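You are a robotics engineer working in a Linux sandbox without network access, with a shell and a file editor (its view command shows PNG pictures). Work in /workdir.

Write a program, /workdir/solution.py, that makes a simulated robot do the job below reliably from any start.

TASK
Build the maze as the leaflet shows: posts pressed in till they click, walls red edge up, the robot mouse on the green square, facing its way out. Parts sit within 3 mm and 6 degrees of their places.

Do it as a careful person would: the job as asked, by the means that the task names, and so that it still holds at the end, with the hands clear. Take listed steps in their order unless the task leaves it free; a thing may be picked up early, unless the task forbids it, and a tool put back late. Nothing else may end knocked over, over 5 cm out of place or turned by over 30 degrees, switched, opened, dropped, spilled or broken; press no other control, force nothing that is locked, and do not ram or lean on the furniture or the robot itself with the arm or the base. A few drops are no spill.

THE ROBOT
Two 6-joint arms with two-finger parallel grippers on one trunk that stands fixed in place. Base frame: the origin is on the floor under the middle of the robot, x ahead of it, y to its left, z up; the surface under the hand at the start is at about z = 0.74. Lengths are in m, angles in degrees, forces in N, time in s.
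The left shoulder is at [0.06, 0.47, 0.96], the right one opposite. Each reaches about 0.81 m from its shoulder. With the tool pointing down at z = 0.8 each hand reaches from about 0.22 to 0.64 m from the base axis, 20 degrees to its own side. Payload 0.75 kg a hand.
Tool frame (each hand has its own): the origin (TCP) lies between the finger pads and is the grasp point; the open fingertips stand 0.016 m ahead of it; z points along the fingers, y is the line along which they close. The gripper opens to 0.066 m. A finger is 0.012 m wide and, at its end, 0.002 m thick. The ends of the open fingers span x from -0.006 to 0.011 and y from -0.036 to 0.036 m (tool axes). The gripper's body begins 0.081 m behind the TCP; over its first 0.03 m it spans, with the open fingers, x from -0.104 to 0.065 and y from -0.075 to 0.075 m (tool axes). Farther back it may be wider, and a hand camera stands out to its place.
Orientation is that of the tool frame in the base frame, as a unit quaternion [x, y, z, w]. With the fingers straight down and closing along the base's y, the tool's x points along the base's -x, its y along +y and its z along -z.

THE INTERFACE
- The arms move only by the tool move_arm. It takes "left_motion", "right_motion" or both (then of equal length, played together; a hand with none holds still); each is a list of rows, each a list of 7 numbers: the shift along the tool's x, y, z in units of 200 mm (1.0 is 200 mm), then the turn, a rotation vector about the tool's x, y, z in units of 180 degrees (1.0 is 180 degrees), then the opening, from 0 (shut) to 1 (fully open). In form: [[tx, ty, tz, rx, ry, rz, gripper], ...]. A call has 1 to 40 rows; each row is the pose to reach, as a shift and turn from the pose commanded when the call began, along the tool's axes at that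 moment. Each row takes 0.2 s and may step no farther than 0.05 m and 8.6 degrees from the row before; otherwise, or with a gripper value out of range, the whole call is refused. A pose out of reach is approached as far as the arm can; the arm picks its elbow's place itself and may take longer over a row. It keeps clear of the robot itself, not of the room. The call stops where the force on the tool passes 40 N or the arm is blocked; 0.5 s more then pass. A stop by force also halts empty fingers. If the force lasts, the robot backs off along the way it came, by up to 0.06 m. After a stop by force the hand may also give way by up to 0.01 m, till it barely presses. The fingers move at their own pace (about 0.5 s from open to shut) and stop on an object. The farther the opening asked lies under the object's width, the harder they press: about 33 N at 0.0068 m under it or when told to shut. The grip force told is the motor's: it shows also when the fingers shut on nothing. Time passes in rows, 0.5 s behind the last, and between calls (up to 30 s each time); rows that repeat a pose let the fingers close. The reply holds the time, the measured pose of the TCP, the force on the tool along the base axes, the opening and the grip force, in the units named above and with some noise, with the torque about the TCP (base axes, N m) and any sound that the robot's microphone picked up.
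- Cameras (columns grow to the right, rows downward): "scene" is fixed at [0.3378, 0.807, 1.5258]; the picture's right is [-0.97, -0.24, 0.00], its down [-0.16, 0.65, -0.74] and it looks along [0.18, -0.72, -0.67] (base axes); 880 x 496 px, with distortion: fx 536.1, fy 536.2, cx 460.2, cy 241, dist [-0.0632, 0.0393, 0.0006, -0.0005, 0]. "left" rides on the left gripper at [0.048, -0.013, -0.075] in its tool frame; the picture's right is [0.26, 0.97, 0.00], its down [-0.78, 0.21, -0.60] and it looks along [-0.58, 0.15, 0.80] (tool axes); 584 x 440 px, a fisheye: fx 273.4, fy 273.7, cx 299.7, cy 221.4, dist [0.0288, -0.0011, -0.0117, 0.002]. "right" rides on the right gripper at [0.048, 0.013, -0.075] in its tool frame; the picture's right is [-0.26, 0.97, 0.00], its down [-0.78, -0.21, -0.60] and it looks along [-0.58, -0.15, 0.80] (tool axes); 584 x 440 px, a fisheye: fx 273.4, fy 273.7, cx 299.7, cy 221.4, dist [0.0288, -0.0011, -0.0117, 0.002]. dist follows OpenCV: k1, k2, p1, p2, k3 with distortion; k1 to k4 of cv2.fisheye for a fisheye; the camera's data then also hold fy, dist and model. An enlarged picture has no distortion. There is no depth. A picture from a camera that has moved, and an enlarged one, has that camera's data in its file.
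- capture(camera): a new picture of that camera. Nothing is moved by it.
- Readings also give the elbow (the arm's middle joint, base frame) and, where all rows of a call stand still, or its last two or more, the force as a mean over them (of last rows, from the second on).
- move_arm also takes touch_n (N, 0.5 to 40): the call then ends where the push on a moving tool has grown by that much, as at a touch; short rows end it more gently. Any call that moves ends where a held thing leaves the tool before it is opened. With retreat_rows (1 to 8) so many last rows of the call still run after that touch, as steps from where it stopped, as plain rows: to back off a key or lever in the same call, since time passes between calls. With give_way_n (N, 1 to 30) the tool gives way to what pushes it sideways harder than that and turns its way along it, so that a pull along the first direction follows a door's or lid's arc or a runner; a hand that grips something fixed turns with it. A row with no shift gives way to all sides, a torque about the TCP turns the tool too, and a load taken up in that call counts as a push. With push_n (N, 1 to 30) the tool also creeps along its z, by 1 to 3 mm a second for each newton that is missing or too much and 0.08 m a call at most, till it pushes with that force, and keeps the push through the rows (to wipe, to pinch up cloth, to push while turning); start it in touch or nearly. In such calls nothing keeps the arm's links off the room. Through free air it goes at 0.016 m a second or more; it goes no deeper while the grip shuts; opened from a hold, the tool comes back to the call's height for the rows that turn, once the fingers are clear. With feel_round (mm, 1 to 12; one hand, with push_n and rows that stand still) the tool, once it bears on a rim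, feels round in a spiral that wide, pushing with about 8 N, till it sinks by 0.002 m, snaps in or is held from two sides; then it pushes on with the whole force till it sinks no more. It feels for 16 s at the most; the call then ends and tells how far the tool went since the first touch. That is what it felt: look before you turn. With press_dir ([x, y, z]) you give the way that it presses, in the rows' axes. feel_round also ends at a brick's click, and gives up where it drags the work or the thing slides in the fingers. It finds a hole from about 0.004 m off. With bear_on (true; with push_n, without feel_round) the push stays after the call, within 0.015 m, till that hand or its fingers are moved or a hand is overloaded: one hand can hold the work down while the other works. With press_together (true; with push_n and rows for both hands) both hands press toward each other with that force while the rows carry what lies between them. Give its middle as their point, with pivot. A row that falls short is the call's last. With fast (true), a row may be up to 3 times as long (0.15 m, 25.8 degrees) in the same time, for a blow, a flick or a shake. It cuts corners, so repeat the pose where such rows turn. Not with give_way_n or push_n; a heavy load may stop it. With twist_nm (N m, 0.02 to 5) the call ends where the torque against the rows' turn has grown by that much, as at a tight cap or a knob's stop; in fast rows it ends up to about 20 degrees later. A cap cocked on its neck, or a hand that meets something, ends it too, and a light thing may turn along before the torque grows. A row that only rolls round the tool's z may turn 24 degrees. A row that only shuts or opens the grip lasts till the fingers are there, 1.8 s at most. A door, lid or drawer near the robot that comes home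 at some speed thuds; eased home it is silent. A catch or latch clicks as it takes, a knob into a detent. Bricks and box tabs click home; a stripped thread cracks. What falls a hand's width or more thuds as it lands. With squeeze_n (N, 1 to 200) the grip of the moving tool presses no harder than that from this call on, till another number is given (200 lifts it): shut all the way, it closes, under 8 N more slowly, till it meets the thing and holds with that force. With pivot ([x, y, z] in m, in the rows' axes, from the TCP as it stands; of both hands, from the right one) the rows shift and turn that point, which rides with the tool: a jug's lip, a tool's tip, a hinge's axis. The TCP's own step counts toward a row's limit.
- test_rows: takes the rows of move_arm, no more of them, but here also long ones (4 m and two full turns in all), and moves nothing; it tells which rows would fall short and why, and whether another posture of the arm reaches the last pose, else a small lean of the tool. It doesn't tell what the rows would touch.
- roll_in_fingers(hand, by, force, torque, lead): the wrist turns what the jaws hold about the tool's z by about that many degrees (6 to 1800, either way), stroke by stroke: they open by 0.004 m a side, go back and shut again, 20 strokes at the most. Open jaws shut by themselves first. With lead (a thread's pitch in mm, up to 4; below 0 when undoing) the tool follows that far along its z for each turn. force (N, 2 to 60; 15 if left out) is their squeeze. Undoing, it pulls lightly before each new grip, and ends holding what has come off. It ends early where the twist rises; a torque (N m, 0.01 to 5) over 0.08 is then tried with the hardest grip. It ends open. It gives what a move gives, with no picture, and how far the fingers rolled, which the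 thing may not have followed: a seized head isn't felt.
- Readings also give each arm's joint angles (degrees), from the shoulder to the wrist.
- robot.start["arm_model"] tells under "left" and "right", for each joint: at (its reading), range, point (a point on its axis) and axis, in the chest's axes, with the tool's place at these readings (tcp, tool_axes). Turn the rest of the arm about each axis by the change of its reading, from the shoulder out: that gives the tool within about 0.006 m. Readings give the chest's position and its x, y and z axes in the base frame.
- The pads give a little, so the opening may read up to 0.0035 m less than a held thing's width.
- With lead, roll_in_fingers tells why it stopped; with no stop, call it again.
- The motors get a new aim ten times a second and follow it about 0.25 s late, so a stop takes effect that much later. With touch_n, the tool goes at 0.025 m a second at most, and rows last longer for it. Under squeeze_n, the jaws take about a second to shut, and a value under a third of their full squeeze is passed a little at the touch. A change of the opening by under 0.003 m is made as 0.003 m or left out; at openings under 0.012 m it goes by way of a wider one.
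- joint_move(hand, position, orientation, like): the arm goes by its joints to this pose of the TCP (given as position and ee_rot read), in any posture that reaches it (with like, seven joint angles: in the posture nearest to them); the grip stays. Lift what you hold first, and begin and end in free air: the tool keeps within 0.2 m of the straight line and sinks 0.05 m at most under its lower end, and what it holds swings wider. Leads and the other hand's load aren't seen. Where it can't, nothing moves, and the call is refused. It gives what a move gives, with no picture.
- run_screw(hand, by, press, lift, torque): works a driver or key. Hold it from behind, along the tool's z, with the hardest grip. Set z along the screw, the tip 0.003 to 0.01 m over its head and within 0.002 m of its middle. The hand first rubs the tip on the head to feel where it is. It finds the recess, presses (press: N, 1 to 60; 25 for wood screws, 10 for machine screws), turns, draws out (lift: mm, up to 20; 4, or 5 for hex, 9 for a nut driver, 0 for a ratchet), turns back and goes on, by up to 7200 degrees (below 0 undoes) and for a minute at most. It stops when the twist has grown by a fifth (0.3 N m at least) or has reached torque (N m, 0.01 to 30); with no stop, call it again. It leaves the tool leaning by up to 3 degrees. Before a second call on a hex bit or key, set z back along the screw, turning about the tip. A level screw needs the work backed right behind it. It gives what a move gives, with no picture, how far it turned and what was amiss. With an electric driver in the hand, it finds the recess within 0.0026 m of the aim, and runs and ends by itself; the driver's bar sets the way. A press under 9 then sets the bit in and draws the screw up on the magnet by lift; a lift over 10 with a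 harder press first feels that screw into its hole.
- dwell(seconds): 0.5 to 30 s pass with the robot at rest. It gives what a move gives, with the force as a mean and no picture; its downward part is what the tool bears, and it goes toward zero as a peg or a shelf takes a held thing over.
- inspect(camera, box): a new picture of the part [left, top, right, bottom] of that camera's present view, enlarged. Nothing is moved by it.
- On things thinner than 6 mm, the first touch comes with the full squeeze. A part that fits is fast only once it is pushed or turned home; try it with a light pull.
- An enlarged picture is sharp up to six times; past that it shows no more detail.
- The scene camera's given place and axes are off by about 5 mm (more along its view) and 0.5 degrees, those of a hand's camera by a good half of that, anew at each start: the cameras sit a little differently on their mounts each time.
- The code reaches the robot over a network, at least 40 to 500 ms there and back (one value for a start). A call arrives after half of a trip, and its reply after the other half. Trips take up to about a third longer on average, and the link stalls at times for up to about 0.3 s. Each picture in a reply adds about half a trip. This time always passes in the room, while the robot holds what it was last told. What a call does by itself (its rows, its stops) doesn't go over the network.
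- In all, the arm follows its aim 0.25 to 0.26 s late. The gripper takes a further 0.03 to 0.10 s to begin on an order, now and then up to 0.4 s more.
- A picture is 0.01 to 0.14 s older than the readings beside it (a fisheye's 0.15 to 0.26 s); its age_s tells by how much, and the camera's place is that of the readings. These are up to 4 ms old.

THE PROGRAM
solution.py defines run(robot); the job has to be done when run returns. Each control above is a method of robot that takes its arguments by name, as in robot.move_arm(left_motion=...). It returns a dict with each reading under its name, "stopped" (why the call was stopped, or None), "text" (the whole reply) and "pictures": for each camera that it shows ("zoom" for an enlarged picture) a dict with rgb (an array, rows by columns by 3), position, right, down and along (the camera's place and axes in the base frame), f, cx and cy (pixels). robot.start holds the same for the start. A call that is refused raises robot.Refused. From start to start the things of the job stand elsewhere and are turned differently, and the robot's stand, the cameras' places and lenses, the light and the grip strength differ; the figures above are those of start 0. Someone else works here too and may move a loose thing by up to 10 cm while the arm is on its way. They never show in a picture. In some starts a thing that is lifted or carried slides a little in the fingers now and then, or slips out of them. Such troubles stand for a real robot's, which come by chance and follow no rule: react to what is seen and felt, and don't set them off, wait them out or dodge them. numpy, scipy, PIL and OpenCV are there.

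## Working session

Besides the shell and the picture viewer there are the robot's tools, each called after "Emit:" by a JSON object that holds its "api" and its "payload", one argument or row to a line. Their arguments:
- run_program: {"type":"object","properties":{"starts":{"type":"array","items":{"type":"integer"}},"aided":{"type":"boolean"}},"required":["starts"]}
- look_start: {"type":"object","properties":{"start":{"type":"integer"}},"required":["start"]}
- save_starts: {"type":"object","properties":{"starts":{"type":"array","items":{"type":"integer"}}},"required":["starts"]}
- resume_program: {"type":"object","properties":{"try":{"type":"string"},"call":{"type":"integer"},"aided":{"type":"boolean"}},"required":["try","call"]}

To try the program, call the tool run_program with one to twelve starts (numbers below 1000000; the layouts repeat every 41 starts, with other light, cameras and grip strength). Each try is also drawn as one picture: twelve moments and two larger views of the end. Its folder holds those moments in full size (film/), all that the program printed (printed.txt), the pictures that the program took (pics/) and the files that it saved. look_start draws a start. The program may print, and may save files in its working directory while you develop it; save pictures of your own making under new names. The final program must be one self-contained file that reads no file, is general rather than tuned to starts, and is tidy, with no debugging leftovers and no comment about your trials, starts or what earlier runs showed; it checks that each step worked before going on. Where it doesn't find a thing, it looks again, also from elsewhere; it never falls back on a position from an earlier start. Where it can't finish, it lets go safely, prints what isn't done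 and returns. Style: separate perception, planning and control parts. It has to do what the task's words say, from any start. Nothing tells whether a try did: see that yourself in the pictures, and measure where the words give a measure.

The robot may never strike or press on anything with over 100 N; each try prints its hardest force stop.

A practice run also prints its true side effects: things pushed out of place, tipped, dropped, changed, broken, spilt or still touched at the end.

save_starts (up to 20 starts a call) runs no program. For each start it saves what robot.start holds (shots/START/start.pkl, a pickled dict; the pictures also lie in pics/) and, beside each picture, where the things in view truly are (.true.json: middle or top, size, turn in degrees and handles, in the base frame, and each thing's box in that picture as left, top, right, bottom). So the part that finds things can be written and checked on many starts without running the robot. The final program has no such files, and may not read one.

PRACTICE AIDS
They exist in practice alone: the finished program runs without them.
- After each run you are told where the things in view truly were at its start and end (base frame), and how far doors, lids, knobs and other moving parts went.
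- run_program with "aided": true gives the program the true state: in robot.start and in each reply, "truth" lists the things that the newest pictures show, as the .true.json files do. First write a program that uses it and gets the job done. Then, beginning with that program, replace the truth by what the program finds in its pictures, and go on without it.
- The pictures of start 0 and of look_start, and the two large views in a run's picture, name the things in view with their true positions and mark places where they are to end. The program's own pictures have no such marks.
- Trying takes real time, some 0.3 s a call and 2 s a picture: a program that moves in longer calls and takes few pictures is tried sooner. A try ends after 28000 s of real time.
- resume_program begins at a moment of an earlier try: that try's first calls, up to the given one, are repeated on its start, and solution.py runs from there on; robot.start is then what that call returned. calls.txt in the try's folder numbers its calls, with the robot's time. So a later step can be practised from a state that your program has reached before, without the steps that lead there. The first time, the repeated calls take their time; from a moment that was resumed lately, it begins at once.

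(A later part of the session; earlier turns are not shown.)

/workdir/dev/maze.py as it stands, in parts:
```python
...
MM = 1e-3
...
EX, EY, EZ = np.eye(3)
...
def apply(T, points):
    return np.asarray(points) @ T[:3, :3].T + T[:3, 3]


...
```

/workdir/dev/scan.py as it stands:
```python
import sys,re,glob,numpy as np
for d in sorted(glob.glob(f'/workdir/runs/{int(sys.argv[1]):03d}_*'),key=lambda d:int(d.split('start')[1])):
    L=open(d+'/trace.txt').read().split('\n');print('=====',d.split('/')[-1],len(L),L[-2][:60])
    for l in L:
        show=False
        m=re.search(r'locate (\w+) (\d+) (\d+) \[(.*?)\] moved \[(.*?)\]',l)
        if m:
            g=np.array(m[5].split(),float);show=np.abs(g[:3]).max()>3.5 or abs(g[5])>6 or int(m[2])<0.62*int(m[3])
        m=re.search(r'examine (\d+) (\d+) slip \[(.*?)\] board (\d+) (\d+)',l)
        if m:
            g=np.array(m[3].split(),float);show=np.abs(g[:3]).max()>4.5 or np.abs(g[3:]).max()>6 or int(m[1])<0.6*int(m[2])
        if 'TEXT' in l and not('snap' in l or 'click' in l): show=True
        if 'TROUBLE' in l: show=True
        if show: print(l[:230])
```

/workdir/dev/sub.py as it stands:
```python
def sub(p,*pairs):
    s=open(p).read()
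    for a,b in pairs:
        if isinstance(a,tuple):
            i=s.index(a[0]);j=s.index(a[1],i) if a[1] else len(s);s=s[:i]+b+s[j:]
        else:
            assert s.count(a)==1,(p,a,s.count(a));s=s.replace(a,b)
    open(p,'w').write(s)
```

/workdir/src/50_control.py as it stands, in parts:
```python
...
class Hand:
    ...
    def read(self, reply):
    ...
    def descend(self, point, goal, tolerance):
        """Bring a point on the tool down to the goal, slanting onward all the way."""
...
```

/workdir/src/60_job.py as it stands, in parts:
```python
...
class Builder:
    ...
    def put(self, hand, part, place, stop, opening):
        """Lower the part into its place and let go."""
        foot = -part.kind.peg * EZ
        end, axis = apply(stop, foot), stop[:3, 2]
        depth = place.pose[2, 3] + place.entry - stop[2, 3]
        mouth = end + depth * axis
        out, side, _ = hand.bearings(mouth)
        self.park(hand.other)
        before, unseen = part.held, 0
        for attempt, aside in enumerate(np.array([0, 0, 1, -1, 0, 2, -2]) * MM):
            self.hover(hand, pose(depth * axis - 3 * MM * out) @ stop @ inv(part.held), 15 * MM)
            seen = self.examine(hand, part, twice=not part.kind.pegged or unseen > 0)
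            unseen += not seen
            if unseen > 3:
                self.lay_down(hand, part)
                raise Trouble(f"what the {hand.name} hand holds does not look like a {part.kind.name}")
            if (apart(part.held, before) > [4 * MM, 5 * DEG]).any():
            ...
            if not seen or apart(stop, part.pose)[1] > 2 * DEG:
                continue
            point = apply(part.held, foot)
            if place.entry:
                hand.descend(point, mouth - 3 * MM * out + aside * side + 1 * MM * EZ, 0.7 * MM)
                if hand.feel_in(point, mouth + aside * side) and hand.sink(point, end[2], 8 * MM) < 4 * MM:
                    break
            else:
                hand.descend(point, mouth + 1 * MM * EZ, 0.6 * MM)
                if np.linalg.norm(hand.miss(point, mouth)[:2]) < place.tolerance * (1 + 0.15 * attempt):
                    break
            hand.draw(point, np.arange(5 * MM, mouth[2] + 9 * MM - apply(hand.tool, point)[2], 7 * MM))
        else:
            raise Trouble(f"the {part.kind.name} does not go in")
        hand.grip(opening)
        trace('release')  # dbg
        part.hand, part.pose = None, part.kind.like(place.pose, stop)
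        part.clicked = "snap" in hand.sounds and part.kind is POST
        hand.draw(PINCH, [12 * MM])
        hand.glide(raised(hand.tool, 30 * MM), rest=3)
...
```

Emit:
{"api": "run_program", "payload": {
  "starts": [11,2,5],
  "aided": true
}}

```text
start 11: the program ran to its end; ended at 1103 s after 716 calls; force stops 0; side effects: none; picture: runs/060_start11/film.png
truly, at the start (base frame, m): maze wall middle [0.353, -0.238, 0.76], turned -60.0 degrees; maze wall middle [0.452, -0.314, 0.76], turned -94.0 degrees; maze wall middle [0.521, -0.262, 0.76], turned -121.0 degrees; maze wall middle [0.581, -0.28, 0.76], turned -73.0 degrees; maze wall middle [0.647, -0.333, 0.76], turned -84.0 degrees; maze wall middle [0.684, -0.272, 0.76], turned -95.0 degrees; goal beacon middle [0.645, 0.265, 0.77], turned 90.0 degrees; robot mouse middle [0.606, 0.406, 0.756], turned -98.0 degrees; maze post middle [0.455, 0.325, 0.768], turned -90.0 degrees; maze post middle [0.505, 0.325, 0.768], turned -90.0 degrees; maze post middle [0.555, 0.325, 0.768], turned -90.0 degrees; maze post middle [0.455, 0.275, 0.768], turned -90.0 degrees; maze post middle [0.505, 0.275, 0.768], turned -90.0 degrees; maze post middle [0.555, 0.275, 0.768], turned -90.0 degrees
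truly, at the end (base frame, m): maze wall middle [0.65, 0.0, 0.772], turned 180.0 degrees; maze wall middle [0.515, 0.045, 0.772], turned -90.0 degrees; maze wall middle [0.605, 0.135, 0.772], turned -90.0 degrees; maze wall middle [0.47, 0.09, 0.772], turned 0.0 degrees; maze wall middle [0.605, -0.045, 0.772], turned -90.0 degrees; maze wall middle [0.56, -0.089, 0.772], turned -180.0 degrees; goal beacon middle [0.65, -0.045, 0.77], turned 13.0 degrees; robot mouse middle [0.47, 0.136, 0.768], turned -91.0 degrees; maze post middle [0.515, 0.09, 0.768], turned 1.0 degrees; maze post middle [0.515, 0.0, 0.768], turned -90.0 degrees; maze post middle [0.515, -0.09, 0.768], turned -180.0 degrees; maze post middle [0.605, 0.0, 0.768], turned 180.0 degrees; maze post middle [0.605, 0.09, 0.768], turned 1.0 degrees; maze post middle [0.605, -0.09, 0.768], turned 180.0 degrees
The maze is built.

start 2: the program ran to its end; ended at 1075 s after 756 calls; force stops 0; side effects: none; picture: runs/060_start2/film.png
truly, at the start (base frame, m): maze wall middle [0.354, -0.282, 0.76], turned -108.0 degrees; maze wall middle [0.367, -0.184, 0.76], turned -71.0 degrees; maze wall middle [0.541, -0.272, 0.76], turned -82.0 degrees; maze wall middle [0.598, -0.297, 0.76], turned -96.0 degrees; maze wall middle [0.649, -0.286, 0.76], turned -90.0 degrees; maze wall middle [0.686, -0.32, 0.76], turned -88.0 degrees; goal beacon middle [0.645, 0.265, 0.77], turned 90.0 degrees; robot mouse middle [0.743, 0.363, 0.756], turned -64.0 degrees; maze post middle [0.455, 0.325, 0.768], turned -90.0 degrees; maze post middle [0.505, 0.325, 0.768], turned -90.0 degrees; maze post middle [0.555, 0.325, 0.768], turned -90.0 degrees; maze post middle [0.455, 0.275,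 0.768], turned -90.0 degrees; maze post middle [0.505, 0.275, 0.768], turned -90.0 degrees; maze post middle [0.555, 0.275, 0.768], turned -90.0 degrees
truly, at the end (base frame, m): maze wall middle [0.65, 0.0, 0.772], turned 180.0 degrees; maze wall middle [0.605, 0.135, 0.772], turned -90.0 degrees; maze wall middle [0.47, 0.09, 0.772], turned 0.0 degrees; maze wall middle [0.515, 0.045, 0.772], turned -90.0 degrees; maze wall middle [0.605, -0.045, 0.772], turned -90.0 degrees; maze wall middle [0.56, -0.089, 0.772], turned -180.0 degrees; goal beacon middle [0.65, -0.045, 0.77], turned 4.0 degrees; robot mouse middle [0.471, 0.135, 0.768], turned -92.0 degrees; maze post middle [0.515, 0.09, 0.768], turned -1.0 degrees; maze post middle [0.515, 0.0, 0.768], turned -89.0 degrees; maze post middle [0.515, -0.09, 0.768], turned -90.0 degrees; maze post middle [0.605, 0.0, 0.768], turned -180.0 degrees; maze post middle [0.605, 0.09, 0.768], turned 0.0 degrees; maze post middle [0.605, -0.09, 0.768], turned 179.0 degrees
mouse on the green square: the mouse has slid in the fingers
The maze is built.

start 5: the program ran to its end; ended at 1193 s after 740 calls; force stops 0; side effects: none; picture: runs/060_start5/film.png
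truly, at the start (base frame, m): maze wall middle [0.34, -0.266, 0.76], turned -101.0 degrees; maze wall middle [0.452, -0.272, 0.76], turned -78.0 degrees; maze wall middle [0.544, -0.289, 0.76], turned -78.0 degrees; maze wall middle [0.493, -0.338, 0.76], turned -84.0 degrees; maze wall middle [0.601, -0.277, 0.76], turned -122.0 degrees; maze wall middle [0.754, -0.232, 0.76], turned -116.0 degrees; goal beacon middle [0.645, 0.265, 0.77], turned 90.0 degrees; robot mouse middle [0.635, 0.354, 0.756], turned -54.0 degrees; maze post middle [0.455, 0.325, 0.768], turned -90.0 degrees; maze post middle [0.505, 0.325, 0.768], turned -90.0 degrees; maze post middle [0.555, 0.325, 0.768], turned -90.0 degrees; maze post middle [0.455, 0.275, 0.768], turned -90.0 degrees; maze post middle [0.505, 0.275, 0.768], turned -90.0 degrees; maze post middle [0.555, 0.275, 0.768], turned -90.0 degrees
truly, at the end (base frame, m): maze wall middle [0.605, -0.045, 0.772], turned 90.0 degrees; maze wall middle [0.47, 0.09, 0.772], turned 0.0 degrees; maze wall middle [0.515, 0.045, 0.772], turned -90.0 degrees; maze wall middle [0.65, 0.001, 0.772], turned 180.0 degrees; maze wall middle [0.605, 0.135, 0.772], turned -90.0 degrees; maze wall middle [0.56, -0.09, 0.772], turned 180.0 degrees; goal beacon middle [0.65, -0.045, 0.77], turned 8.0 degrees; robot mouse middle [0.471, 0.134, 0.768], turned -90.0 degrees; maze post middle [0.515, 0.09, 0.768], turned 0.0 degrees; maze post middle [0.515, 0.0, 0.768], turned -89.0 degrees; maze post middle [0.515, -0.09, 0.768], turned 179.0 degrees; maze post middle [0.605, 0.0, 0.768], turned -179.0 degrees; maze post middle [0.605, 0.09, 0.768], turned 0.0 degrees; maze post middle [0.605, -0.09, 0.768], turned 178.0 degrees
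post at (2, 2): the post has slipped out of the left hand
wall from (1, 1) to (2, 1): the wall has slid in the fingers
The maze is built.
```

```bash
cd /workdir; for s in 11 2 5; do grep -B4 " both " runs/060_start$s/trace.txt | grep "examine\|both" | sed -E 's/slip \[[^]]*\]//; s/ at \[[^]]*\]//; s/board ([0-9]+ [0-9]+) \[[^]]*\]/board \1/' | cut -c1-190; done
```

```text
[411 p83] examine 81 87  board 14 17 TRUE d [ 0.3 -0.7  0.5] dyaw -0.1 tilt 1/0.5
[413 p84] both 157 170 moved [-0.12 -0.02  0.36  0.09 -0.03  0.08] board 112 136 from [0.43 0.77 0.47] TRUE d [0.5 0.4 1.1] dyaw -0.2 tilt 1/0.4
[435 p88] examine 69 87  board 152 169 TRUE d [ 0.1  0.4 -0. ] dyaw 0.1 tilt 2/2.1
[437 p89] both 140 166 moved [ 0.03  0.1   0.15 -0.03 -0.08 -0.  ] board 147 152 from [-0.76 -0.44  0.47] TRUE d [ 0.1  0.3 -0.2] dyaw 0.1 tilt 2/2.0
[440 p90] examine 71 87  board 142 164 TRUE d [0.5 0.5 0.6] dyaw 0.1 tilt 0/0.3
[442 p91] both 128 168 moved [-0.    0.35  0.29 -0.05 -0.12  0.01] board 138 144 from [-0.76 -0.43  0.49] TRUE d [0.5 0.1 0.3] dyaw 0.1 tilt 0/0.2
[471 p95] examine 68 82  board 166 194 TRUE d [-0.5 -0.8 -0.2] dyaw 0.1 tilt 1/0.6
[473 p96] both 139 160 moved [ 0.1  -0.43  0.17  0.03 -0.11 -0.18] board 363 481 from [-0.47  0.47  0.75] TRUE d [ 0.5 -0.3  0.6] dyaw 0.3 tilt 1/0.7
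[501 p100] examine 74 86  board 10 10 TRUE d [-0.6 -0.5  1.7] dyaw -0.2 tilt 1/0.7
[503 p101] both 137 164 moved [-0.16 -0.29  0.93  0.09 -0.08  0.06] board 109 128 from [0.44 0.76 0.48] TRUE d [0.5 0.8 0.8] dyaw -0.3 tilt 1/0.7
[556 p109] examine 68 75  board 229 254 TRUE d [-0.8 -0.4  0.7] dyaw 0.4 tilt 10/10.2
[558 p110] both 136 159 moved [-0.78 -0.09  0.32 -0.24  0.13  0.03] board 216 314 from [-0.25  0.85  0.47] TRUE d [-0.   0.6  0.4] dyaw -0.7 tilt 10/9.9
[589 p114] examine 69 81  board 137 152 TRUE d [-0.1 -0.4  0.7] dyaw -0.2 tilt 7/6.8
[591 p115] both 129 164 moved [ 0.59 -0.41  0.28  0.06 -0.33 -0.82] board 234 295 from [-0.55  0.55  0.63] TRUE d [-0.5 -0.   0.4] dyaw 0.6 tilt 7/7.1
[426 p86] examine 67 74  board 203 247 TRUE d [ 0.5 -0.4 -0.1] dyaw -0.2 tilt 0/0.6
[428 p87] both 142 166 moved [ 0.09 -1.24  0.48 -0.31 -0.31 -0.29] board 150 173 from [-0.44 -0.76  0.48] TRUE d [ 0.6  0.8 -0.6] dyaw 0.1 tilt 0/0.2
[461 p91] examine 68 74  board 147 177 TRUE d [-0.3 -0.8  0.2] dyaw -0.4 tilt 2/1.7
[463 p92] both 134 154 moved [ 0.    0.36  0.88  1.05 -0.24  0.14] board 409 515 from [-0.47  0.45  0.75] TRUE d [ 0.8 -0.8 -0.7] dyaw -0.6 tilt 2/0.9
[496 p96] examine 69 78  board 4 4 TRUE d [ 0.2 -0.3  0.7] dyaw -0.2 tilt 0/0.1
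[498 p97] both 136 158 moved [-0.04 -0.22  0.29 -0.08 -0.03 -0.03] board 145 173 from [0.43 0.76 0.49] TRUE d [0.2 0.9 0.4] dyaw -0.1 tilt 0/0.2
[554 p105] examine 59 69  board 231 248 TRUE d [-1.4  0.   0.2] dyaw -0.8 tilt 12/11.7
[556 p106] both 133 156 moved [-1.34  0.05  0.06 -0.12  0.02 -0.12] board 218 308 from [-0.23  0.84  0.49] TRUE d [-0.  -0.1  0.1] dyaw -0.7 tilt 12/11.6
[559 p107] examine 61 70  board 233 250 TRUE d [-0.4 -0.1  0. ] dyaw 0.0 tilt 12/12.4
[561 p108] both 139 156 moved [-0.81 -0.09 -0.03 -0.26 -0.01 -0.21] board 217 309 from [-0.23  0.85  0.48] TRUE d [0.4 0.9 0. ] dyaw 0.3 tilt 12/12.1
[592 p112] examine 55 58  board 136 158 TRUE d [ 0.8 -1.4 -0.9] dyaw -0.8 tilt 7/7.2
[594 p113] both 137 148 moved [ 0.29 -0.44 -0.39 -0.72 -0.04 -0.49] board 252 295 from [-0.56  0.55  0.62] TRUE d [ 0.5 -0.2 -0.5] dyaw -0.3 tilt 7/7.4
[597 p114] examine 57 60  board 133 159 TRUE d [-0.2 -0.4  0.3] dyaw 0.4 tilt 7/6.6
[599 p115] both 132 149 moved [-0.25  0.58  1.49  0.79 -0.83  0.61] board 243 293 from [-0.56  0.55  0.62] TRUE d [ 1.3 -0.7 -1.2] dyaw -0.2 tilt 7/7.4
[410 p88] examine 72 87  board 3 3 TRUE d [ 0.1 -0.   0.9] dyaw 0.2 tilt 0/0.4
[412 p89] both 145 168 moved [-0.12  0.1   0.32  0.19 -0.03  0.2 ] board 148 174 from [0.43 0.77 0.47] TRUE d [0.2 1.  0.6] dyaw -0.0 tilt 0/0.2
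[433 p93] examine 62 81  board 172 204 TRUE d [-0.1  1.   0.7] dyaw -0.4 tilt 0/0.2
[435 p94] both 134 167 moved [ 0.02 -0.71  0.58 -0.87 -0.24 -0.15] board 142 172 from [-0.44 -0.76  0.48] TRUE d [0.9 1.4 0.1] dyaw 0.8 tilt 1/0.7
[446 p95] examine 59 80  board 167 203 TRUE d [-0.5  0.4  0.2] dyaw 0.6 tilt 1/1.0
[448 p96] both 143 169 moved [ 0.13 -0.11  0.02 -0.06 -0.3   0.05] board 149 177 from [-0.44 -0.76  0.47] TRUE d [0.5 0.5 0.1] dyaw 0.5 tilt 1/1.1
[463 p97] examine 62 83  board 176 217 TRUE d [-0.2  0.8  0.6] dyaw -0.1 tilt 0/0.5
[465 p98] both 125 159 moved [-0.1  -0.41  1.25 -0.66 -0.89 -0.66] board 132 144 from [-0.76 -0.43  0.49] TRUE d [ 1.2  0.9 -0.7] dyaw 0.5 tilt 0/0.6
[476 p99] examine 63 84  board 170 202 TRUE d [ 0.1  0.6 -0. ] dyaw 0.3 tilt 1/1.2
[478 p100] both 137 168 moved [ 0.06  0.03  0.04 -0.06 -0.16  0.03] board 139 171 from [-0.44 -0.76  0.48] TRUE d [ 0.   0.6 -0.1] dyaw 0.3 tilt 1/1.1
[511 p104] examine 61 79  board 139 173 TRUE d [ 0.2 -0.7  0.7] dyaw 0.2 tilt 8/7.9
[513 p105] both 113 159 moved [-0.02  0.17  1.07  0.51 -0.    0.05] board 388 511 from [-0.47  0.47  0.75] TRUE d [ 0.2 -0.7 -0.4] dyaw 0.2 tilt 8/7.3
[517 p106] examine 67 78  board 179 224 TRUE d [-0.  -2.7  0. ] dyaw 0.3 tilt 1/0.4
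[519 p107] both 140 160 moved [-0.02 -1.87  0.38 -0.23 -0.55  0.02] board 407 511 from [-0.48  0.46  0.75] TRUE d [ 0.2  0.1 -0.3] dyaw 0.3 tilt 1/0.4
[545 p111] examine 77 89  board 4 4 TRUE d [-0.2  0.5  0.1] dyaw -0.2 tilt 1/0.6
[547 p112] both 145 170 moved [ 0.09 -0.18 -0.09 -0.19 -0.05 -0.19] board 153 176 from [0.43 0.77 0.47] TRUE d [0.7 0.6 1.2] dyaw -0.1 tilt 1/0.8
[622 p124] examine 74 82  board 144 164 TRUE d [-0.5 -0.6  0. ] dyaw -0.2 tilt 7/6.7
[624 p125] both 133 168 moved [-0.17  0.54  1.08  1.41 -0.33  0.41] board 246 307 from [-0.55  0.56  0.62] TRUE d [ 0.8 -0.7 -1. ] dyaw -0.6 tilt 7/7.1
```

```bash
cd /workdir; for s in 11 2 5; do awk '/== PUT mouse/{p=1} p{print} /check mouse/{p=0}' runs/060_start$s/trace.txt | grep -v "CHECK\|twist" | cut -c1-200; done; python3 dev/scan.py 060
```

```text
[700 p133] == PUT mouse goal [-90.5 135.    0. ] l lean 6 hd 3 roll 0 J2 46 J4 -9 J5 60 cost 0.15
[700 p133]   way left 200.00 0 0.59 9
[702 p134] examine 162 197 slip [ 0.02  0.14  0.14 -0.23  0.17 -0.08] board 90 101 [ 0.42 -0.09 -0.04] at [-98.77 139.37  13.46] TRUE d [ 0.2 -0.3  0.8] dyaw -0.1 tilt 1/0.3
[702 p134]    from [-9.17 -1.83 12.46]
[703 p134]    down 4.73 [-1.46 -1.02  4.74]
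[704 p134]    down 0.87 [-0.4  -0.25  1.84]
[705 p134]    down 0.00 [-0.31 -0.29  0.15]
[706 p134] release
[707 p134]    draw [-0.74 -0.05 13.33] [ 0.1 -0.4 -5.3]
[709 p135] check mouse 190 219 [-91.04 135.87  -1.05] moved [-0.54  0.87 -1.05  0.07  0.44 -0.74] TRUE d [-0.6  0.2  1.3] dyaw -0.3 tilt 0/0.4
[693 p129] == PUT mouse goal [-90.5 135.    0. ] l lean 31 hd 2 roll 0 J2 36 J4 -45 J5 36 cost 1.27
[693 p129]   way left 200.00 0 0.32 10
[695 p130] examine 117 187 slip [ 2.79  0.45  4.59 -1.33  0.38 -0.9 ] board 146 175 [ 0.39 -0.56 -0.13] at [-96.23 139.81  10.37] TRUE d [-1.4 -0.7 -0.1] dyaw 0.3 tilt 1/0.8
[695 p130] TROUBLE the mouse has slid in the fingers
[697 p130]    draw [-0.28  0.01  5.12] [-1.   0.8 -5.8]
[698 p130]    draw [-0.31  0.   12.7 ] [-1.5  0.3 -6. ]
[699 p130] == PUT mouse goal [-90.5 135.    0. ] l lean 32 hd -0 roll -0 J2 35 J4 -45 J5 34 cost 1.41
[699 p130]   way left 200.00 0 0.47 4
[701 p131] examine 123 187 slip [-0.63 -0.22  0.96  0.6  -0.27  0.18] board 146 171 [-0.06 -0.3  -0.14] at [-97.96 139.17  14.43] TRUE d [-2.5 -0.3  0.8] dyaw 0.5 tilt 0/0.6
[701 p131]    from [-8.41 -1.51 13.43]
[702 p131]    down 5.22 [-0.96 -2.29  4.97]
[703 p131]    down 1.11 [-0.99 -2.55  1.74]
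[704 p131]    down 0.00 [ 0.47 -2.26  0.54]
[705 p131]    fix [ 1.08 -1.66  0.59]
[706 p131]    fix [ 1.31 -1.59  0.57]
[707 p131]    fix [ 1.75 -1.63  0.68]
[708 p131]    draw [-0.28  0.3   3.61] [-0.3 -0.3 -5.9]
[708 p131]   way left 0.00 0 2.00 1
[710 p132] examine 136 188 slip [ 0.77  0.15 -1.17 -0.58 -0.08 -0.54] board 149 176 [ 0.08 -0.55 -0.11] at [-98.01 141.99  14.46] TRUE d [-0.5  0.1 -0.2] dyaw -0.8 tilt 1/0.3
[710 p132]    from [-10.24   0.63  13.46]
[711 p132]    down 5.23 [-0.69 -1.35  6.91]
[712 p132]    down 1.12 [ 0.66 -1.66  2.14]
[713 p132]    down 0.00 [ 1.75 -1.25  2.16]
[714 p132]    fix [ 1.33 -0.08  0.63]
[715 p132]    draw [-1.64  0.1   4.35] [-1.4 -0.3 -5.8]
[715 p132]   way left 0.00 0 2.00 1
[717 p133] examine 128 187 slip [-0.07 -0.05  0.29  0.09  0.42  0.2 ] board 147 174 [ 0.09 -0.15  0.11] at [-96.41 141.92  13.4 ] TRUE d [-1.2  0.2  0.9] dyaw 0.2 tilt 0/0.5
[717 p133]    from [-8.96  1.59 12.4 ]
[718 p133]    down 4.70 [-0.94  0.17  5.82]
[719 p133]    down 0.85 [ 0.11 -0.62  1.72]
[720 p133]    down 0.00 [ 1.72 -0.58  1.36]
[721 p133]    draw [-1.13  0.24  3.73] [-1.6  1.1 -6.6]
[721 p133]   way left 0.00 0 2.00 1
[723 p134] examine 140 187 slip [ 0.09  0.03 -0.26 -0.12 -0.46 -0.22] board 146 173 [ 0.19 -0.23  0.08] at [-96.57 142.28  13.57] TRUE d [-0.8 -0.2  0.7] dyaw -0.5 tilt 0/0.5
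[723 p134]    from [-9.31  1.77 12.57]
[724 p134]    down 4.79 [-0.8   0.34  7.28]
[725 p134]    down 0.89 [ 0.8  -1.43  1.99]
[726 p134]    down 0.00 [ 1.95 -2.13  1.39]
[727 p134]    fix [ 2.44 -2.11  0.51]
[728 p134]    fix [ 2.6  -1.98  0.5 ]
[729 p134]    fix [ 2.87 -2.14  0.31]
[730 p134]    draw [-2.59  0.72  3.84] [-1.2  1.5 -6.3]
[730 p134]   way left 0.00 0 2.00 1
[732 p135] examine 129 187 slip [-0.27 -0.04  0.56  0.19  0.51  0.36] board 150 174 [-0.05 -0.4  -0.19] at [-98.85 139.8   14.49] TRUE d [-1.8  0.3  0.8] dyaw -0.3 tilt 0/0.7
[732 p135]    from [-9.5  -1.59 13.49]
[733 p135]    down 5.24 [-1.77 -0.23  7.77]
[734 p135]    down 1.12 [ 1.37 -0.73  1.68]
[735 p135]    down 0.00 [ 1.94 -0.87  0.47]
[736 p135]    fix [ 1.87 -0.66 -0.61]
[737 p135]    fix [ 2.52 -0.51 -1.41]
[738 p135]    draw [-1.59 -0.    2.86] [-1.4 -0.5 -5.6]
[738 p135]   way left 0.00 0 2.00 1
[740 p136] examine 144 187 slip [ 0.28 -0.02 -0.4  -0.08 -0.08 -0.07] board 146 174 [ 0.   -0.43 -0.06] at [-96.66 143.43  15.48] TRUE d [-0.9 -0.4  0.8] dyaw -0.2 tilt 0/0.3
[740 p136]    from [-10.11   2.6   14.48]
[741 p136]    down 5.74 [-0.54  0.54  7.98]
[742 p136]    down 1.37 [ 0.74 -0.56  2.75]
[743 p136]    down 0.00 [ 1.33 -0.17  0.26]
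[744 p136] release
[745 p136]    draw [-1.05  0.41 10.47] [ 0.   1.3 -5.8]
[747 p137] check mouse 140 186 [-90.34 135.58  -0.93] moved [ 0.16  0.58 -0.93 -0.09  1.05 -1.8 ] TRUE d [-0.5 -0.5  1.2] dyaw -0.2 tilt 0/1.1
[722 p139] == PUT mouse goal [-90.5 135.    0. ] l lean 16 hd 1 roll 0 J2 42 J4 -19 J5 50 cost 0.03
[722 p139]   way left 200.00 0 0.51 9
[724 p140] examine 140 209 slip [ 0.08  0.19  0.19 -0.36  0.38 -0.01] board 117 126 [ 0.58 -0.34  0.1 ] at [-97.27 139.71  14.22] TRUE d [-0.3 -0.6  1. ] dyaw -0.2 tilt 1/0.4
[724 p140]    from [-8.23 -0.58 13.22]
[725 p140]    down 5.11 [-1.51 -0.04  6.06]
[726 p140]    down 1.06 [-0.8   0.1   1.32]
[727 p140]    down 0.00 [0.12 0.1  0.02]
[728 p140] release
[729 p140]    draw [ 0.68  0.12 12.28] [-1.1 -0.4 -4.9]
[731 p141] check mouse 163 223 [-90.04 134.57  -0.94] moved [ 0.46 -0.43 -0.94 -0.12  0.41  0.47] TRUE d [-0.6 -0.6  1.2] dyaw -0.5 tilt 0/0.4
===== 060_start2 886 [755 p140]   way left 0.00 0 4.00 8
[644 p121] locate beacon 154 183 [ 84.61 265.47   0.89] moved [-0.45  0.69  0.89 -0.2  -0.48 -6.1 ] TRUE d [ 0.5 -0.5 -1.1] dyaw 6.0 tilt 0/0.5
[695 p130] examine 117 187 slip [ 2.79  0.45  4.59 -1.33  0.38 -0.9 ] board 146 175 [ 0.39 -0.56 -0.13] at [-96.23 139.81  10.37] TRUE d [-1.4 -0.7 -0.1] dyaw 0.3 tilt 1/0.8
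[695 p130] TROUBLE the mouse has slid in the fingers
===== 060_start5 872 [739 p144]   way left 0.00 0 4.00 8
[152 p53] TROUBLE the post has slipped out of the left hand
[183 p60] examine 94 124 slip [-1.25 -0.2   5.35 -1.99  0.19 -2.79] board 141 153 [ 0.54  0.03 -0.  ] at [ 31.66 -20.13  58.97] TRUE d [ 0.  -0.3 -0.6] dyaw -38.9 tilt 91/91.4
[511 p104] examine 61 79 slip [ 5.64  0.45  0.21 -0.78  7.78 -0.19] board 139 173 [0.08 0.61 0.46] at [-53.25  35.    52.46] TRUE d [ 0.2 -0.7  0.7] dyaw 0.2 tilt 8/7.9
[514 p105] TROUBLE the wall has slid in the fingers
[667 p131] locate beacon 138 184 [ 84.35 266.78   2.  ] moved [-0.61  1.84  2.   -0.49 -0.66  8.4 ] TRUE d [ 0.9 -1.9 -2.2] dyaw 5.8 tilt 0/0.8
===== 060_start11 830 [715 p137]   way left 0.00 0 4.00 8
```

```bash
cd /workdir; cat > /tmp/ed.py <<'E'
exec(open('dev/sub.py').read())
sub('src/60_job.py',
('before, unseen = part.held, 0','before, unseen, bias = part.held, 0, np.zeros(3)'),
('''                hand.descend(point, mouth + 1 * MM * EZ, 0.6 * MM)
                if np.linalg.norm(hand.miss(point, mouth)[:2]) < place.tolerance * (1 + 0.15 * attempt):
                    break
''','''                hand.descend(point, mouth - bias + 1 * MM * EZ, 0.6 * MM)
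                miss = (apply(hand.tool, point) - mouth) * [1, 1, 0]
                if np.linalg.norm(miss) < place.tolerance * (1 + 0.15 * attempt):
                    break
                bias += 0.6 * miss
'''))
E
python3 /tmp/ed.py && python3 dev/build.py dev
```

```text
(no output)
```

Emit:
{"api": "run_program", "payload": {
  "starts": [0,3,6,8,10,12,15,17],
  "aided": true
}}

```text
start 0: the program ran to its end; ended at 1020 s after 709 calls; force stops 0; side effects: none; picture: runs/061_start0/film.png
truly, at the start (base frame, m): maze wall middle [0.344, -0.26, 0.76], turned -89.0 degrees; maze wall middle [0.395, -0.229, 0.76], turned -70.0 degrees; maze wall middle [0.472, -0.284, 0.76], turned -82.0 degrees; maze wall middle [0.537, -0.32, 0.76], turned -111.0 degrees; maze wall middle [0.61, -0.316, 0.76], turned -99.0 degrees; maze wall middle [0.704, -0.334, 0.76], turned -105.0 degrees; goal beacon middle [0.645, 0.265, 0.77], turned 90.0 degrees; robot mouse middle [0.603, 0.413, 0.756], turned -50.0 degrees; maze post middle [0.455, 0.325, 0.768], turned -90.0 degrees; maze post middle [0.505, 0.325, 0.768], turned -90.0 degrees; maze post middle [0.555, 0.325, 0.768], turned -90.0 degrees; maze post middle [0.455, 0.275, 0.768], turned -90.0 degrees; maze post middle [0.505, 0.275, 0.768], turned -90.0 degrees; maze post middle [0.555, 0.275, 0.768], turned -90.0 degrees
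truly, at the end (base frame, m): maze wall middle [0.605, -0.045, 0.772], turned -90.0 degrees; maze wall middle [0.65, 0.0, 0.772], turned -180.0 degrees; maze wall middle [0.47, 0.09, 0.772], turned 0.0 degrees; maze wall middle [0.605, 0.135, 0.772], turned -90.0 degrees; maze wall middle [0.515, 0.045, 0.772], turned -90.0 degrees; maze wall middle [0.56, -0.09, 0.772], turned -180.0 degrees; goal beacon middle [0.65, -0.045, 0.77], turned -5.0 degrees; robot mouse middle [0.47, 0.135, 0.768], turned -92.0 degrees; maze post middle [0.515, 0.09, 0.768], turned 0.0 degrees; maze post middle [0.515, 0.0, 0.768], turned -90.0 degrees; maze post middle [0.515, -0.09, 0.768], turned -92.0 degrees; maze post middle [0.605, 0.0, 0.768], turned 180.0 degrees; maze post middle [0.605, 0.09, 0.768], turned -3.0 degrees; maze post middle [0.605, -0.09, 0.768], turned -178.0 degrees
beacon on the gold square: the beacon has slid in the fingers
The maze is built.

start 3: the program ran to its end; ended at 1070 s after 747 calls; force stops 0; side effects: none; picture: runs/061_start3/film.png
truly, at the start (base frame, m): maze wall middle [0.409, -0.309, 0.76], turned -123.0 degrees; maze wall middle [0.377, -0.2, 0.76], turned -66.0 degrees; maze wall middle [0.493, -0.262, 0.76], turned -73.0 degrees; maze wall middle [0.554, -0.338, 0.76], turned -123.0 degrees; maze wall middle [0.76, -0.287, 0.76], turned -107.0 degrees; maze wall middle [0.647, -0.291, 0.76], turned -88.0 degrees; goal beacon middle [0.645, 0.265, 0.77], turned 90.0 degrees; robot mouse middle [0.716, 0.357, 0.756], turned -88.0 degrees; maze post middle [0.455, 0.325, 0.768], turned -90.0 degrees; maze post middle [0.505, 0.325, 0.768], turned -90.0 degrees; maze post middle [0.555, 0.325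, 0.768], turned -90.0 degrees; maze post middle [0.455, 0.275, 0.768], turned -90.0 degrees; maze post middle [0.505, 0.275, 0.768], turned -90.0 degrees; maze post middle [0.555, 0.275, 0.768], turned -90.0 degrees
truly, at the end (base frame, m): maze wall middle [0.65, 0.0, 0.772], turned 0.0 degrees; maze wall middle [0.605, 0.135, 0.772], turned -90.0 degrees; maze wall middle [0.515, 0.045, 0.772], turned -89.0 degrees; maze wall middle [0.47, 0.089, 0.772], turned 0.0 degrees; maze wall middle [0.56, -0.09, 0.772], turned 180.0 degrees; maze wall middle [0.604, -0.045, 0.772], turned -90.0 degrees; goal beacon middle [0.65, -0.045, 0.77], turned -15.0 degrees; robot mouse middle [0.47, 0.135, 0.768], turned -89.0 degrees; maze post middle [0.515, 0.09, 0.768], turned 1.0 degrees; maze post middle [0.515, 0.0, 0.768], turned -1.0 degrees; maze post middle [0.515, -0.09, 0.768], turned -178.0 degrees; maze post middle [0.605, 0.0, 0.768], turned 180.0 degrees; maze post middle [0.605, 0.09, 0.768], turned -1.0 degrees; maze post middle [0.605, -0.09, 0.768], turned 2.0 degrees
post at (3, 1): the post has slid in the fingers
beacon on the gold square: the beacon has slid in the fingers
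The maze is built.

start 6: the program ran to its end; ended at 1190 s after 653 calls; force stops 0; side effects: none; picture: runs/061_start6/film.png
truly, at the start (base frame, m): maze wall middle [0.354, -0.186, 0.76], turned -112.0 degrees; maze wall middle [0.443, -0.275, 0.76], turned -69.0 degrees; maze wall middle [0.51, -0.263, 0.76], turned -61.0 degrees; maze wall middle [0.57, -0.292, 0.76], turned -80.0 degrees; maze wall middle [0.731, -0.244, 0.76], turned -120.0 degrees; maze wall middle [0.69, -0.343, 0.76], turned -71.0 degrees; goal beacon middle [0.645, 0.265, 0.77], turned 90.0 degrees; robot mouse middle [0.644, 0.385, 0.756], turned -103.0 degrees; maze post middle [0.455, 0.325, 0.768], turned -90.0 degrees; maze post middle [0.505, 0.325, 0.768], turned -90.0 degrees; maze post middle [0.555, 0.325, 0.768], turned -90.0 degrees; maze post middle [0.455, 0.275, 0.768], turned -90.0 degrees; maze post middle [0.505, 0.275, 0.768], turned -90.0 degrees; maze post middle [0.555, 0.275, 0.768], turned -90.0 degrees
truly, at the end (base frame, m): maze wall middle [0.47, 0.09, 0.772], turned 0.0 degrees; maze wall middle [0.65, 0.0, 0.772], turned 180.0 degrees; maze wall middle [0.515, 0.045, 0.772], turned -90.0 degrees; maze wall middle [0.605, 0.135, 0.772], turned -90.0 degrees; maze wall middle [0.605, -0.045, 0.772], turned -90.0 degrees; maze wall middle [0.56, -0.09, 0.772], turned 0.0 degrees; goal beacon middle [0.65, -0.045, 0.77], turned -3.0 degrees; robot mouse middle [0.47, 0.134, 0.768], turned -91.0 degrees; maze post middle [0.515, 0.09, 0.768], turned -1.0 degrees; maze post middle [0.515, 0.0, 0.768], turned -91.0 degrees; maze post middle [0.515, -0.09, 0.768], turned 0.0 degrees; maze post middle [0.605, 0.0, 0.768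], turned 180.0 degrees; maze post middle [0.605, 0.09, 0.768], turned 0.0 degrees; maze post middle [0.605, -0.09, 0.768], turned -90.0 degrees
The maze is built.

start 8: the program ran to its end; ended at 1312 s after 745 calls; force stops 0; side effects: none; picture: runs/061_start8/film.png
truly, at the start (base frame, m): maze wall middle [0.365, -0.281, 0.76], turned -92.0 degrees; maze wall middle [0.46, -0.328, 0.76], turned -78.0 degrees; maze wall middle [0.513, -0.263, 0.76], turned -87.0 degrees; maze wall middle [0.578, -0.29, 0.76], turned -84.0 degrees; maze wall middle [0.631, -0.293, 0.76], turned -89.0 degrees; maze wall middle [0.687, -0.301, 0.76], turned -97.0 degrees; goal beacon middle [0.645, 0.265, 0.77], turned 90.0 degrees; robot mouse middle [0.749, 0.308, 0.756], turned -46.0 degrees; maze post middle [0.455, 0.325, 0.768], turned -90.0 degrees; maze post middle [0.505, 0.325, 0.768], turned -90.0 degrees; maze post middle [0.555, 0.325, 0.768], turned -90.0 degrees; maze post middle [0.455, 0.275, 0.768], turned -90.0 degrees; maze post middle [0.505, 0.275, 0.768], turned -90.0 degrees; maze post middle [0.555, 0.275, 0.768], turned -90.0 degrees
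truly, at the end (base frame, m): maze wall middle [0.65, 0.001, 0.772], turned 0.0 degrees; maze wall middle [0.515, 0.045, 0.772], turned -90.0 degrees; maze wall middle [0.604, 0.135, 0.772], turned -90.0 degrees; maze wall middle [0.47, 0.09, 0.772], turned 0.0 degrees; maze wall middle [0.605, -0.045, 0.772], turned -90.0 degrees; maze wall middle [0.56, -0.09, 0.772], turned 180.0 degrees; goal beacon middle [0.65, -0.045, 0.77], turned 17.0 degrees; robot mouse middle [0.471, 0.134, 0.768], turned -90.0 degrees; maze post middle [0.515, 0.09, 0.768], turned 0.0 degrees; maze post middle [0.515, 0.0, 0.768], turned -89.0 degrees; maze post middle [0.515, -0.09, 0.768], turned 180.0 degrees; maze post middle [0.605, 0.0, 0.768], turned -180.0 degrees; maze post middle [0.605, 0.09, 0.768], turned 0.0 degrees; maze post middle [0.605, -0.09, 0.768], turned 179.0 degrees
The maze is built.

start 10: the program ran to its end; ended at 1482 s after 1035 calls; force stops 0; side effects: none; picture: runs/061_start10/film.png
truly, at the start (base frame, m): maze wall middle [0.4, -0.308, 0.76], turned -112.0 degrees; maze wall middle [0.464, -0.343, 0.76], turned -73.0 degrees; maze wall middle [0.533, -0.335, 0.76], turned -82.0 degrees; maze wall middle [0.6, -0.311, 0.76], turned -91.0 degrees; maze wall middle [0.636, -0.265, 0.76], turned -101.0 degrees; maze wall middle [0.729, -0.27, 0.76], turned -115.0 degrees; goal beacon middle [0.645, 0.265, 0.77], turned 90.0 degrees; robot mouse middle [0.673, 0.364, 0.756], turned -52.0 degrees; maze post middle [0.455, 0.325, 0.768], turned -90.0 degrees; maze post middle [0.505, 0.325, 0.768], turned -90.0 degrees; maze post middle [0.555, 0.325, 0.768], turned -90.0 degrees; maze post middle [0.455, 0.275,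 0.768], turned -90.0 degrees; maze post middle [0.505, 0.275, 0.768], turned -90.0 degrees; maze post middle [0.555, 0.275, 0.768], turned -90.0 degrees
truly, at the end (base frame, m): maze wall middle [0.605, -0.044, 0.772], turned -89.0 degrees; maze wall middle [0.469, 0.091, 0.772], turned 0.0 degrees; maze wall middle [0.605, 0.136, 0.772], turned -90.0 degrees; maze wall middle [0.515, 0.045, 0.772], turned 90.0 degrees; maze wall middle [0.65, 0.0, 0.772], turned -180.0 degrees; maze wall middle [0.56, -0.089, 0.772], turned -180.0 degrees; goal beacon middle [0.65, -0.045, 0.77], turned 5.0 degrees; robot mouse middle [0.47, 0.135, 0.768], turned -93.0 degrees; maze post middle [0.515, 0.09, 0.768], turned 0.0 degrees; maze post middle [0.515, 0.0, 0.768], turned -89.0 degrees; maze post middle [0.515, -0.09, 0.768], turned 2.0 degrees; maze post middle [0.605, 0.0, 0.768], turned -180.0 degrees; maze post middle [0.605, 0.09, 0.768], turned -1.0 degrees; maze post middle [0.605, -0.09, 0.768], turned 179.0 degrees
wall from (1, 1) to (2, 1): the right arm was held up: stopped in row 4 (right hand): the held thing left the tool; the commanded pose is now the measured one
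wall from (1, 1) to (2, 1): the wall does not go in
The maze is built.

start 12: the program ran to its end; ended at 1092 s after 721 calls; force stops 0; side effects: none; picture: runs/061_start12/film.png
truly, at the start (base frame, m): maze wall middle [0.423, -0.308, 0.76], turned -58.0 degrees; maze wall middle [0.481, -0.28, 0.76], turned -82.0 degrees; maze wall middle [0.538, -0.308, 0.76], turned -85.0 degrees; maze wall middle [0.581, -0.272, 0.76], turned -86.0 degrees; maze wall middle [0.629, -0.285, 0.76], turned -109.0 degrees; maze wall middle [0.689, -0.317, 0.76], turned -90.0 degrees; goal beacon middle [0.645, 0.265, 0.77], turned 90.0 degrees; robot mouse middle [0.765, 0.298, 0.756], turned -63.0 degrees; maze post middle [0.455, 0.325, 0.768], turned -90.0 degrees; maze post middle [0.505, 0.325, 0.768], turned -90.0 degrees; maze post middle [0.555, 0.325, 0.768], turned -90.0 degrees; maze post middle [0.455, 0.275, 0.768], turned -90.0 degrees; maze post middle [0.505, 0.275, 0.768], turned -90.0 degrees; maze post middle [0.555, 0.275, 0.768], turned -90.0 degrees
truly, at the end (base frame, m): maze wall middle [0.605, -0.045, 0.772], turned 90.0 degrees; maze wall middle [0.65, 0.0, 0.772], turned -180.0 degrees; maze wall middle [0.47, 0.09, 0.772], turned 1.0 degrees; maze wall middle [0.605, 0.135, 0.772], turned -90.0 degrees; maze wall middle [0.515, 0.045, 0.772], turned -90.0 degrees; maze wall middle [0.56, -0.09, 0.772], turned -180.0 degrees; goal beacon middle [0.65, -0.045, 0.77], turned -41.0 degrees; robot mouse middle [0.47, 0.134, 0.768], turned -91.0 degrees; maze post middle [0.515, 0.09, 0.768], turned -1.0 degrees; maze post middle [0.515, 0.0, 0.768], turned -91.0 degrees; maze post middle [0.515, -0.09, 0.768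], turned 2.0 degrees; maze post middle [0.605, 0.0, 0.768], turned 178.0 degrees; maze post middle [0.605, 0.09, 0.768], turned 0.0 degrees; maze post middle [0.605, -0.09, 0.768], turned 180.0 degrees
mouse on the green square: the left hand has no good hold of the mouse
The maze is built.

start 15: the program ran to its end; ended at 1370 s after 960 calls; force stops 0; side effects: none; picture: runs/061_start15/film.png
truly, at the start (base frame, m): maze wall middle [0.344, -0.178, 0.76], turned -68.0 degrees; maze wall middle [0.421, -0.316, 0.76], turned -83.0 degrees; maze wall middle [0.495, -0.331, 0.76], turned -109.0 degrees; maze wall middle [0.588, -0.346, 0.76], turned -99.0 degrees; maze wall middle [0.637, -0.306, 0.76], turned -86.0 degrees; maze wall middle [0.719, -0.321, 0.76], turned -86.0 degrees; goal beacon middle [0.645, 0.265, 0.77], turned 90.0 degrees; robot mouse middle [0.768, 0.273, 0.756], turned -62.0 degrees; maze post middle [0.455, 0.325, 0.768], turned -90.0 degrees; maze post middle [0.505, 0.325, 0.768], turned -90.0 degrees; maze post middle [0.555, 0.325, 0.768], turned -90.0 degrees; maze post middle [0.455, 0.275, 0.768], turned -90.0 degrees; maze post middle [0.505, 0.275, 0.768], turned -90.0 degrees; maze post middle [0.555, 0.275, 0.768], turned -90.0 degrees
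truly, at the end (base frame, m): maze wall middle [0.605, 0.135, 0.772], turned 90.0 degrees; maze wall middle [0.65, 0.0, 0.772], turned -180.0 degrees; maze wall middle [0.47, 0.09, 0.772], turned 0.0 degrees; maze wall middle [0.515, 0.045, 0.772], turned -90.0 degrees; maze wall middle [0.605, -0.045, 0.772], turned -90.0 degrees; maze wall middle [0.56, -0.089, 0.772], turned 180.0 degrees; goal beacon middle [0.65, -0.045, 0.77], turned -3.0 degrees; robot mouse middle [0.47, 0.136, 0.768], turned -92.0 degrees; maze post middle [0.515, 0.09, 0.768], turned 0.0 degrees; maze post middle [0.515, 0.0, 0.768], turned -89.0 degrees; maze post middle [0.515, -0.09, 0.768], turned 3.0 degrees; maze post middle [0.605, 0.0, 0.768], turned -178.0 degrees; maze post middle [0.605, 0.09, 0.768], turned -3.0 degrees; maze post middle [0.605, -0.09, 0.768], turned -89.0 degrees
post at (3, 1): the post has slid in the fingers
post at (1, 2): the post has slid in the fingers
wall from (0, 2) to (1, 2): the left arm was held up: stopped in row 5 (left hand): the held thing left the tool; the commanded pose is now the measured one
wall from (0, 2) to (1, 2): the wall has slid in the fingers
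wall from (2, 2) to (2, 3): the wall has slid in the fingers
mouse on the green square: the left hand has no good hold of the mouse
mouse on the green square: the left hand has no good hold of the mouse
The maze is built.

start 17: the program ran to its end; ended at 995 s after 658 calls; force stops 0; side effects: none; picture: runs/061_start17/film.png
truly, at the start (base frame, m): maze wall middle [0.338, -0.288, 0.76], turned -102.0 degrees; maze wall middle [0.395, -0.231, 0.76], turned -81.0 degrees; maze wall middle [0.49, -0.299, 0.76], turned -73.0 degrees; maze wall middle [0.573, -0.333, 0.76], turned -64.0 degrees; maze wall middle [0.733, -0.202, 0.76], turned -103.0 degrees; maze wall middle [0.653, -0.292, 0.76], turned -91.0 degrees; goal beacon middle [0.645, 0.265, 0.77], turned 90.0 degrees; robot mouse middle [0.66, 0.33, 0.756], turned -92.0 degrees; maze post middle [0.455, 0.325, 0.768], turned -90.0 degrees; maze post middle [0.505, 0.325, 0.768], turned -90.0 degrees; maze post middle [0.555, 0.325, 0.768], turned -90.0 degrees; maze post middle [0.455, 0.275, 0.768], turned -90.0 degrees; maze post middle [0.505, 0.275, 0.768], turned -90.0 degrees; maze post middle [0.555, 0.275, 0.768], turned -90.0 degrees
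truly, at the end (base frame, m): maze wall middle [0.65, 0.0, 0.772], turned 0.0 degrees; maze wall middle [0.605, 0.135, 0.772], turned -90.0 degrees; maze wall middle [0.515, 0.045, 0.772], turned -90.0 degrees; maze wall middle [0.47, 0.091, 0.772], turned 180.0 degrees; maze wall middle [0.56, -0.089, 0.772], turned 180.0 degrees; maze wall middle [0.605, -0.045, 0.772], turned -90.0 degrees; goal beacon middle [0.65, -0.045, 0.77], turned -80.0 degrees; robot mouse middle [0.47, 0.134, 0.768], turned -92.0 degrees; maze post middle [0.515, 0.09, 0.768], turned -90.0 degrees; maze post middle [0.515, 0.0, 0.768], turned -89.0 degrees; maze post middle [0.515, -0.09, 0.768], turned -89.0 degrees; maze post middle [0.605, 0.0, 0.768], turned 179.0 degrees; maze post middle [0.605, 0.09, 0.768], turned 0.0 degrees; maze post middle [0.605, -0.09, 0.768], turned -180.0 degrees
The maze is built.
```

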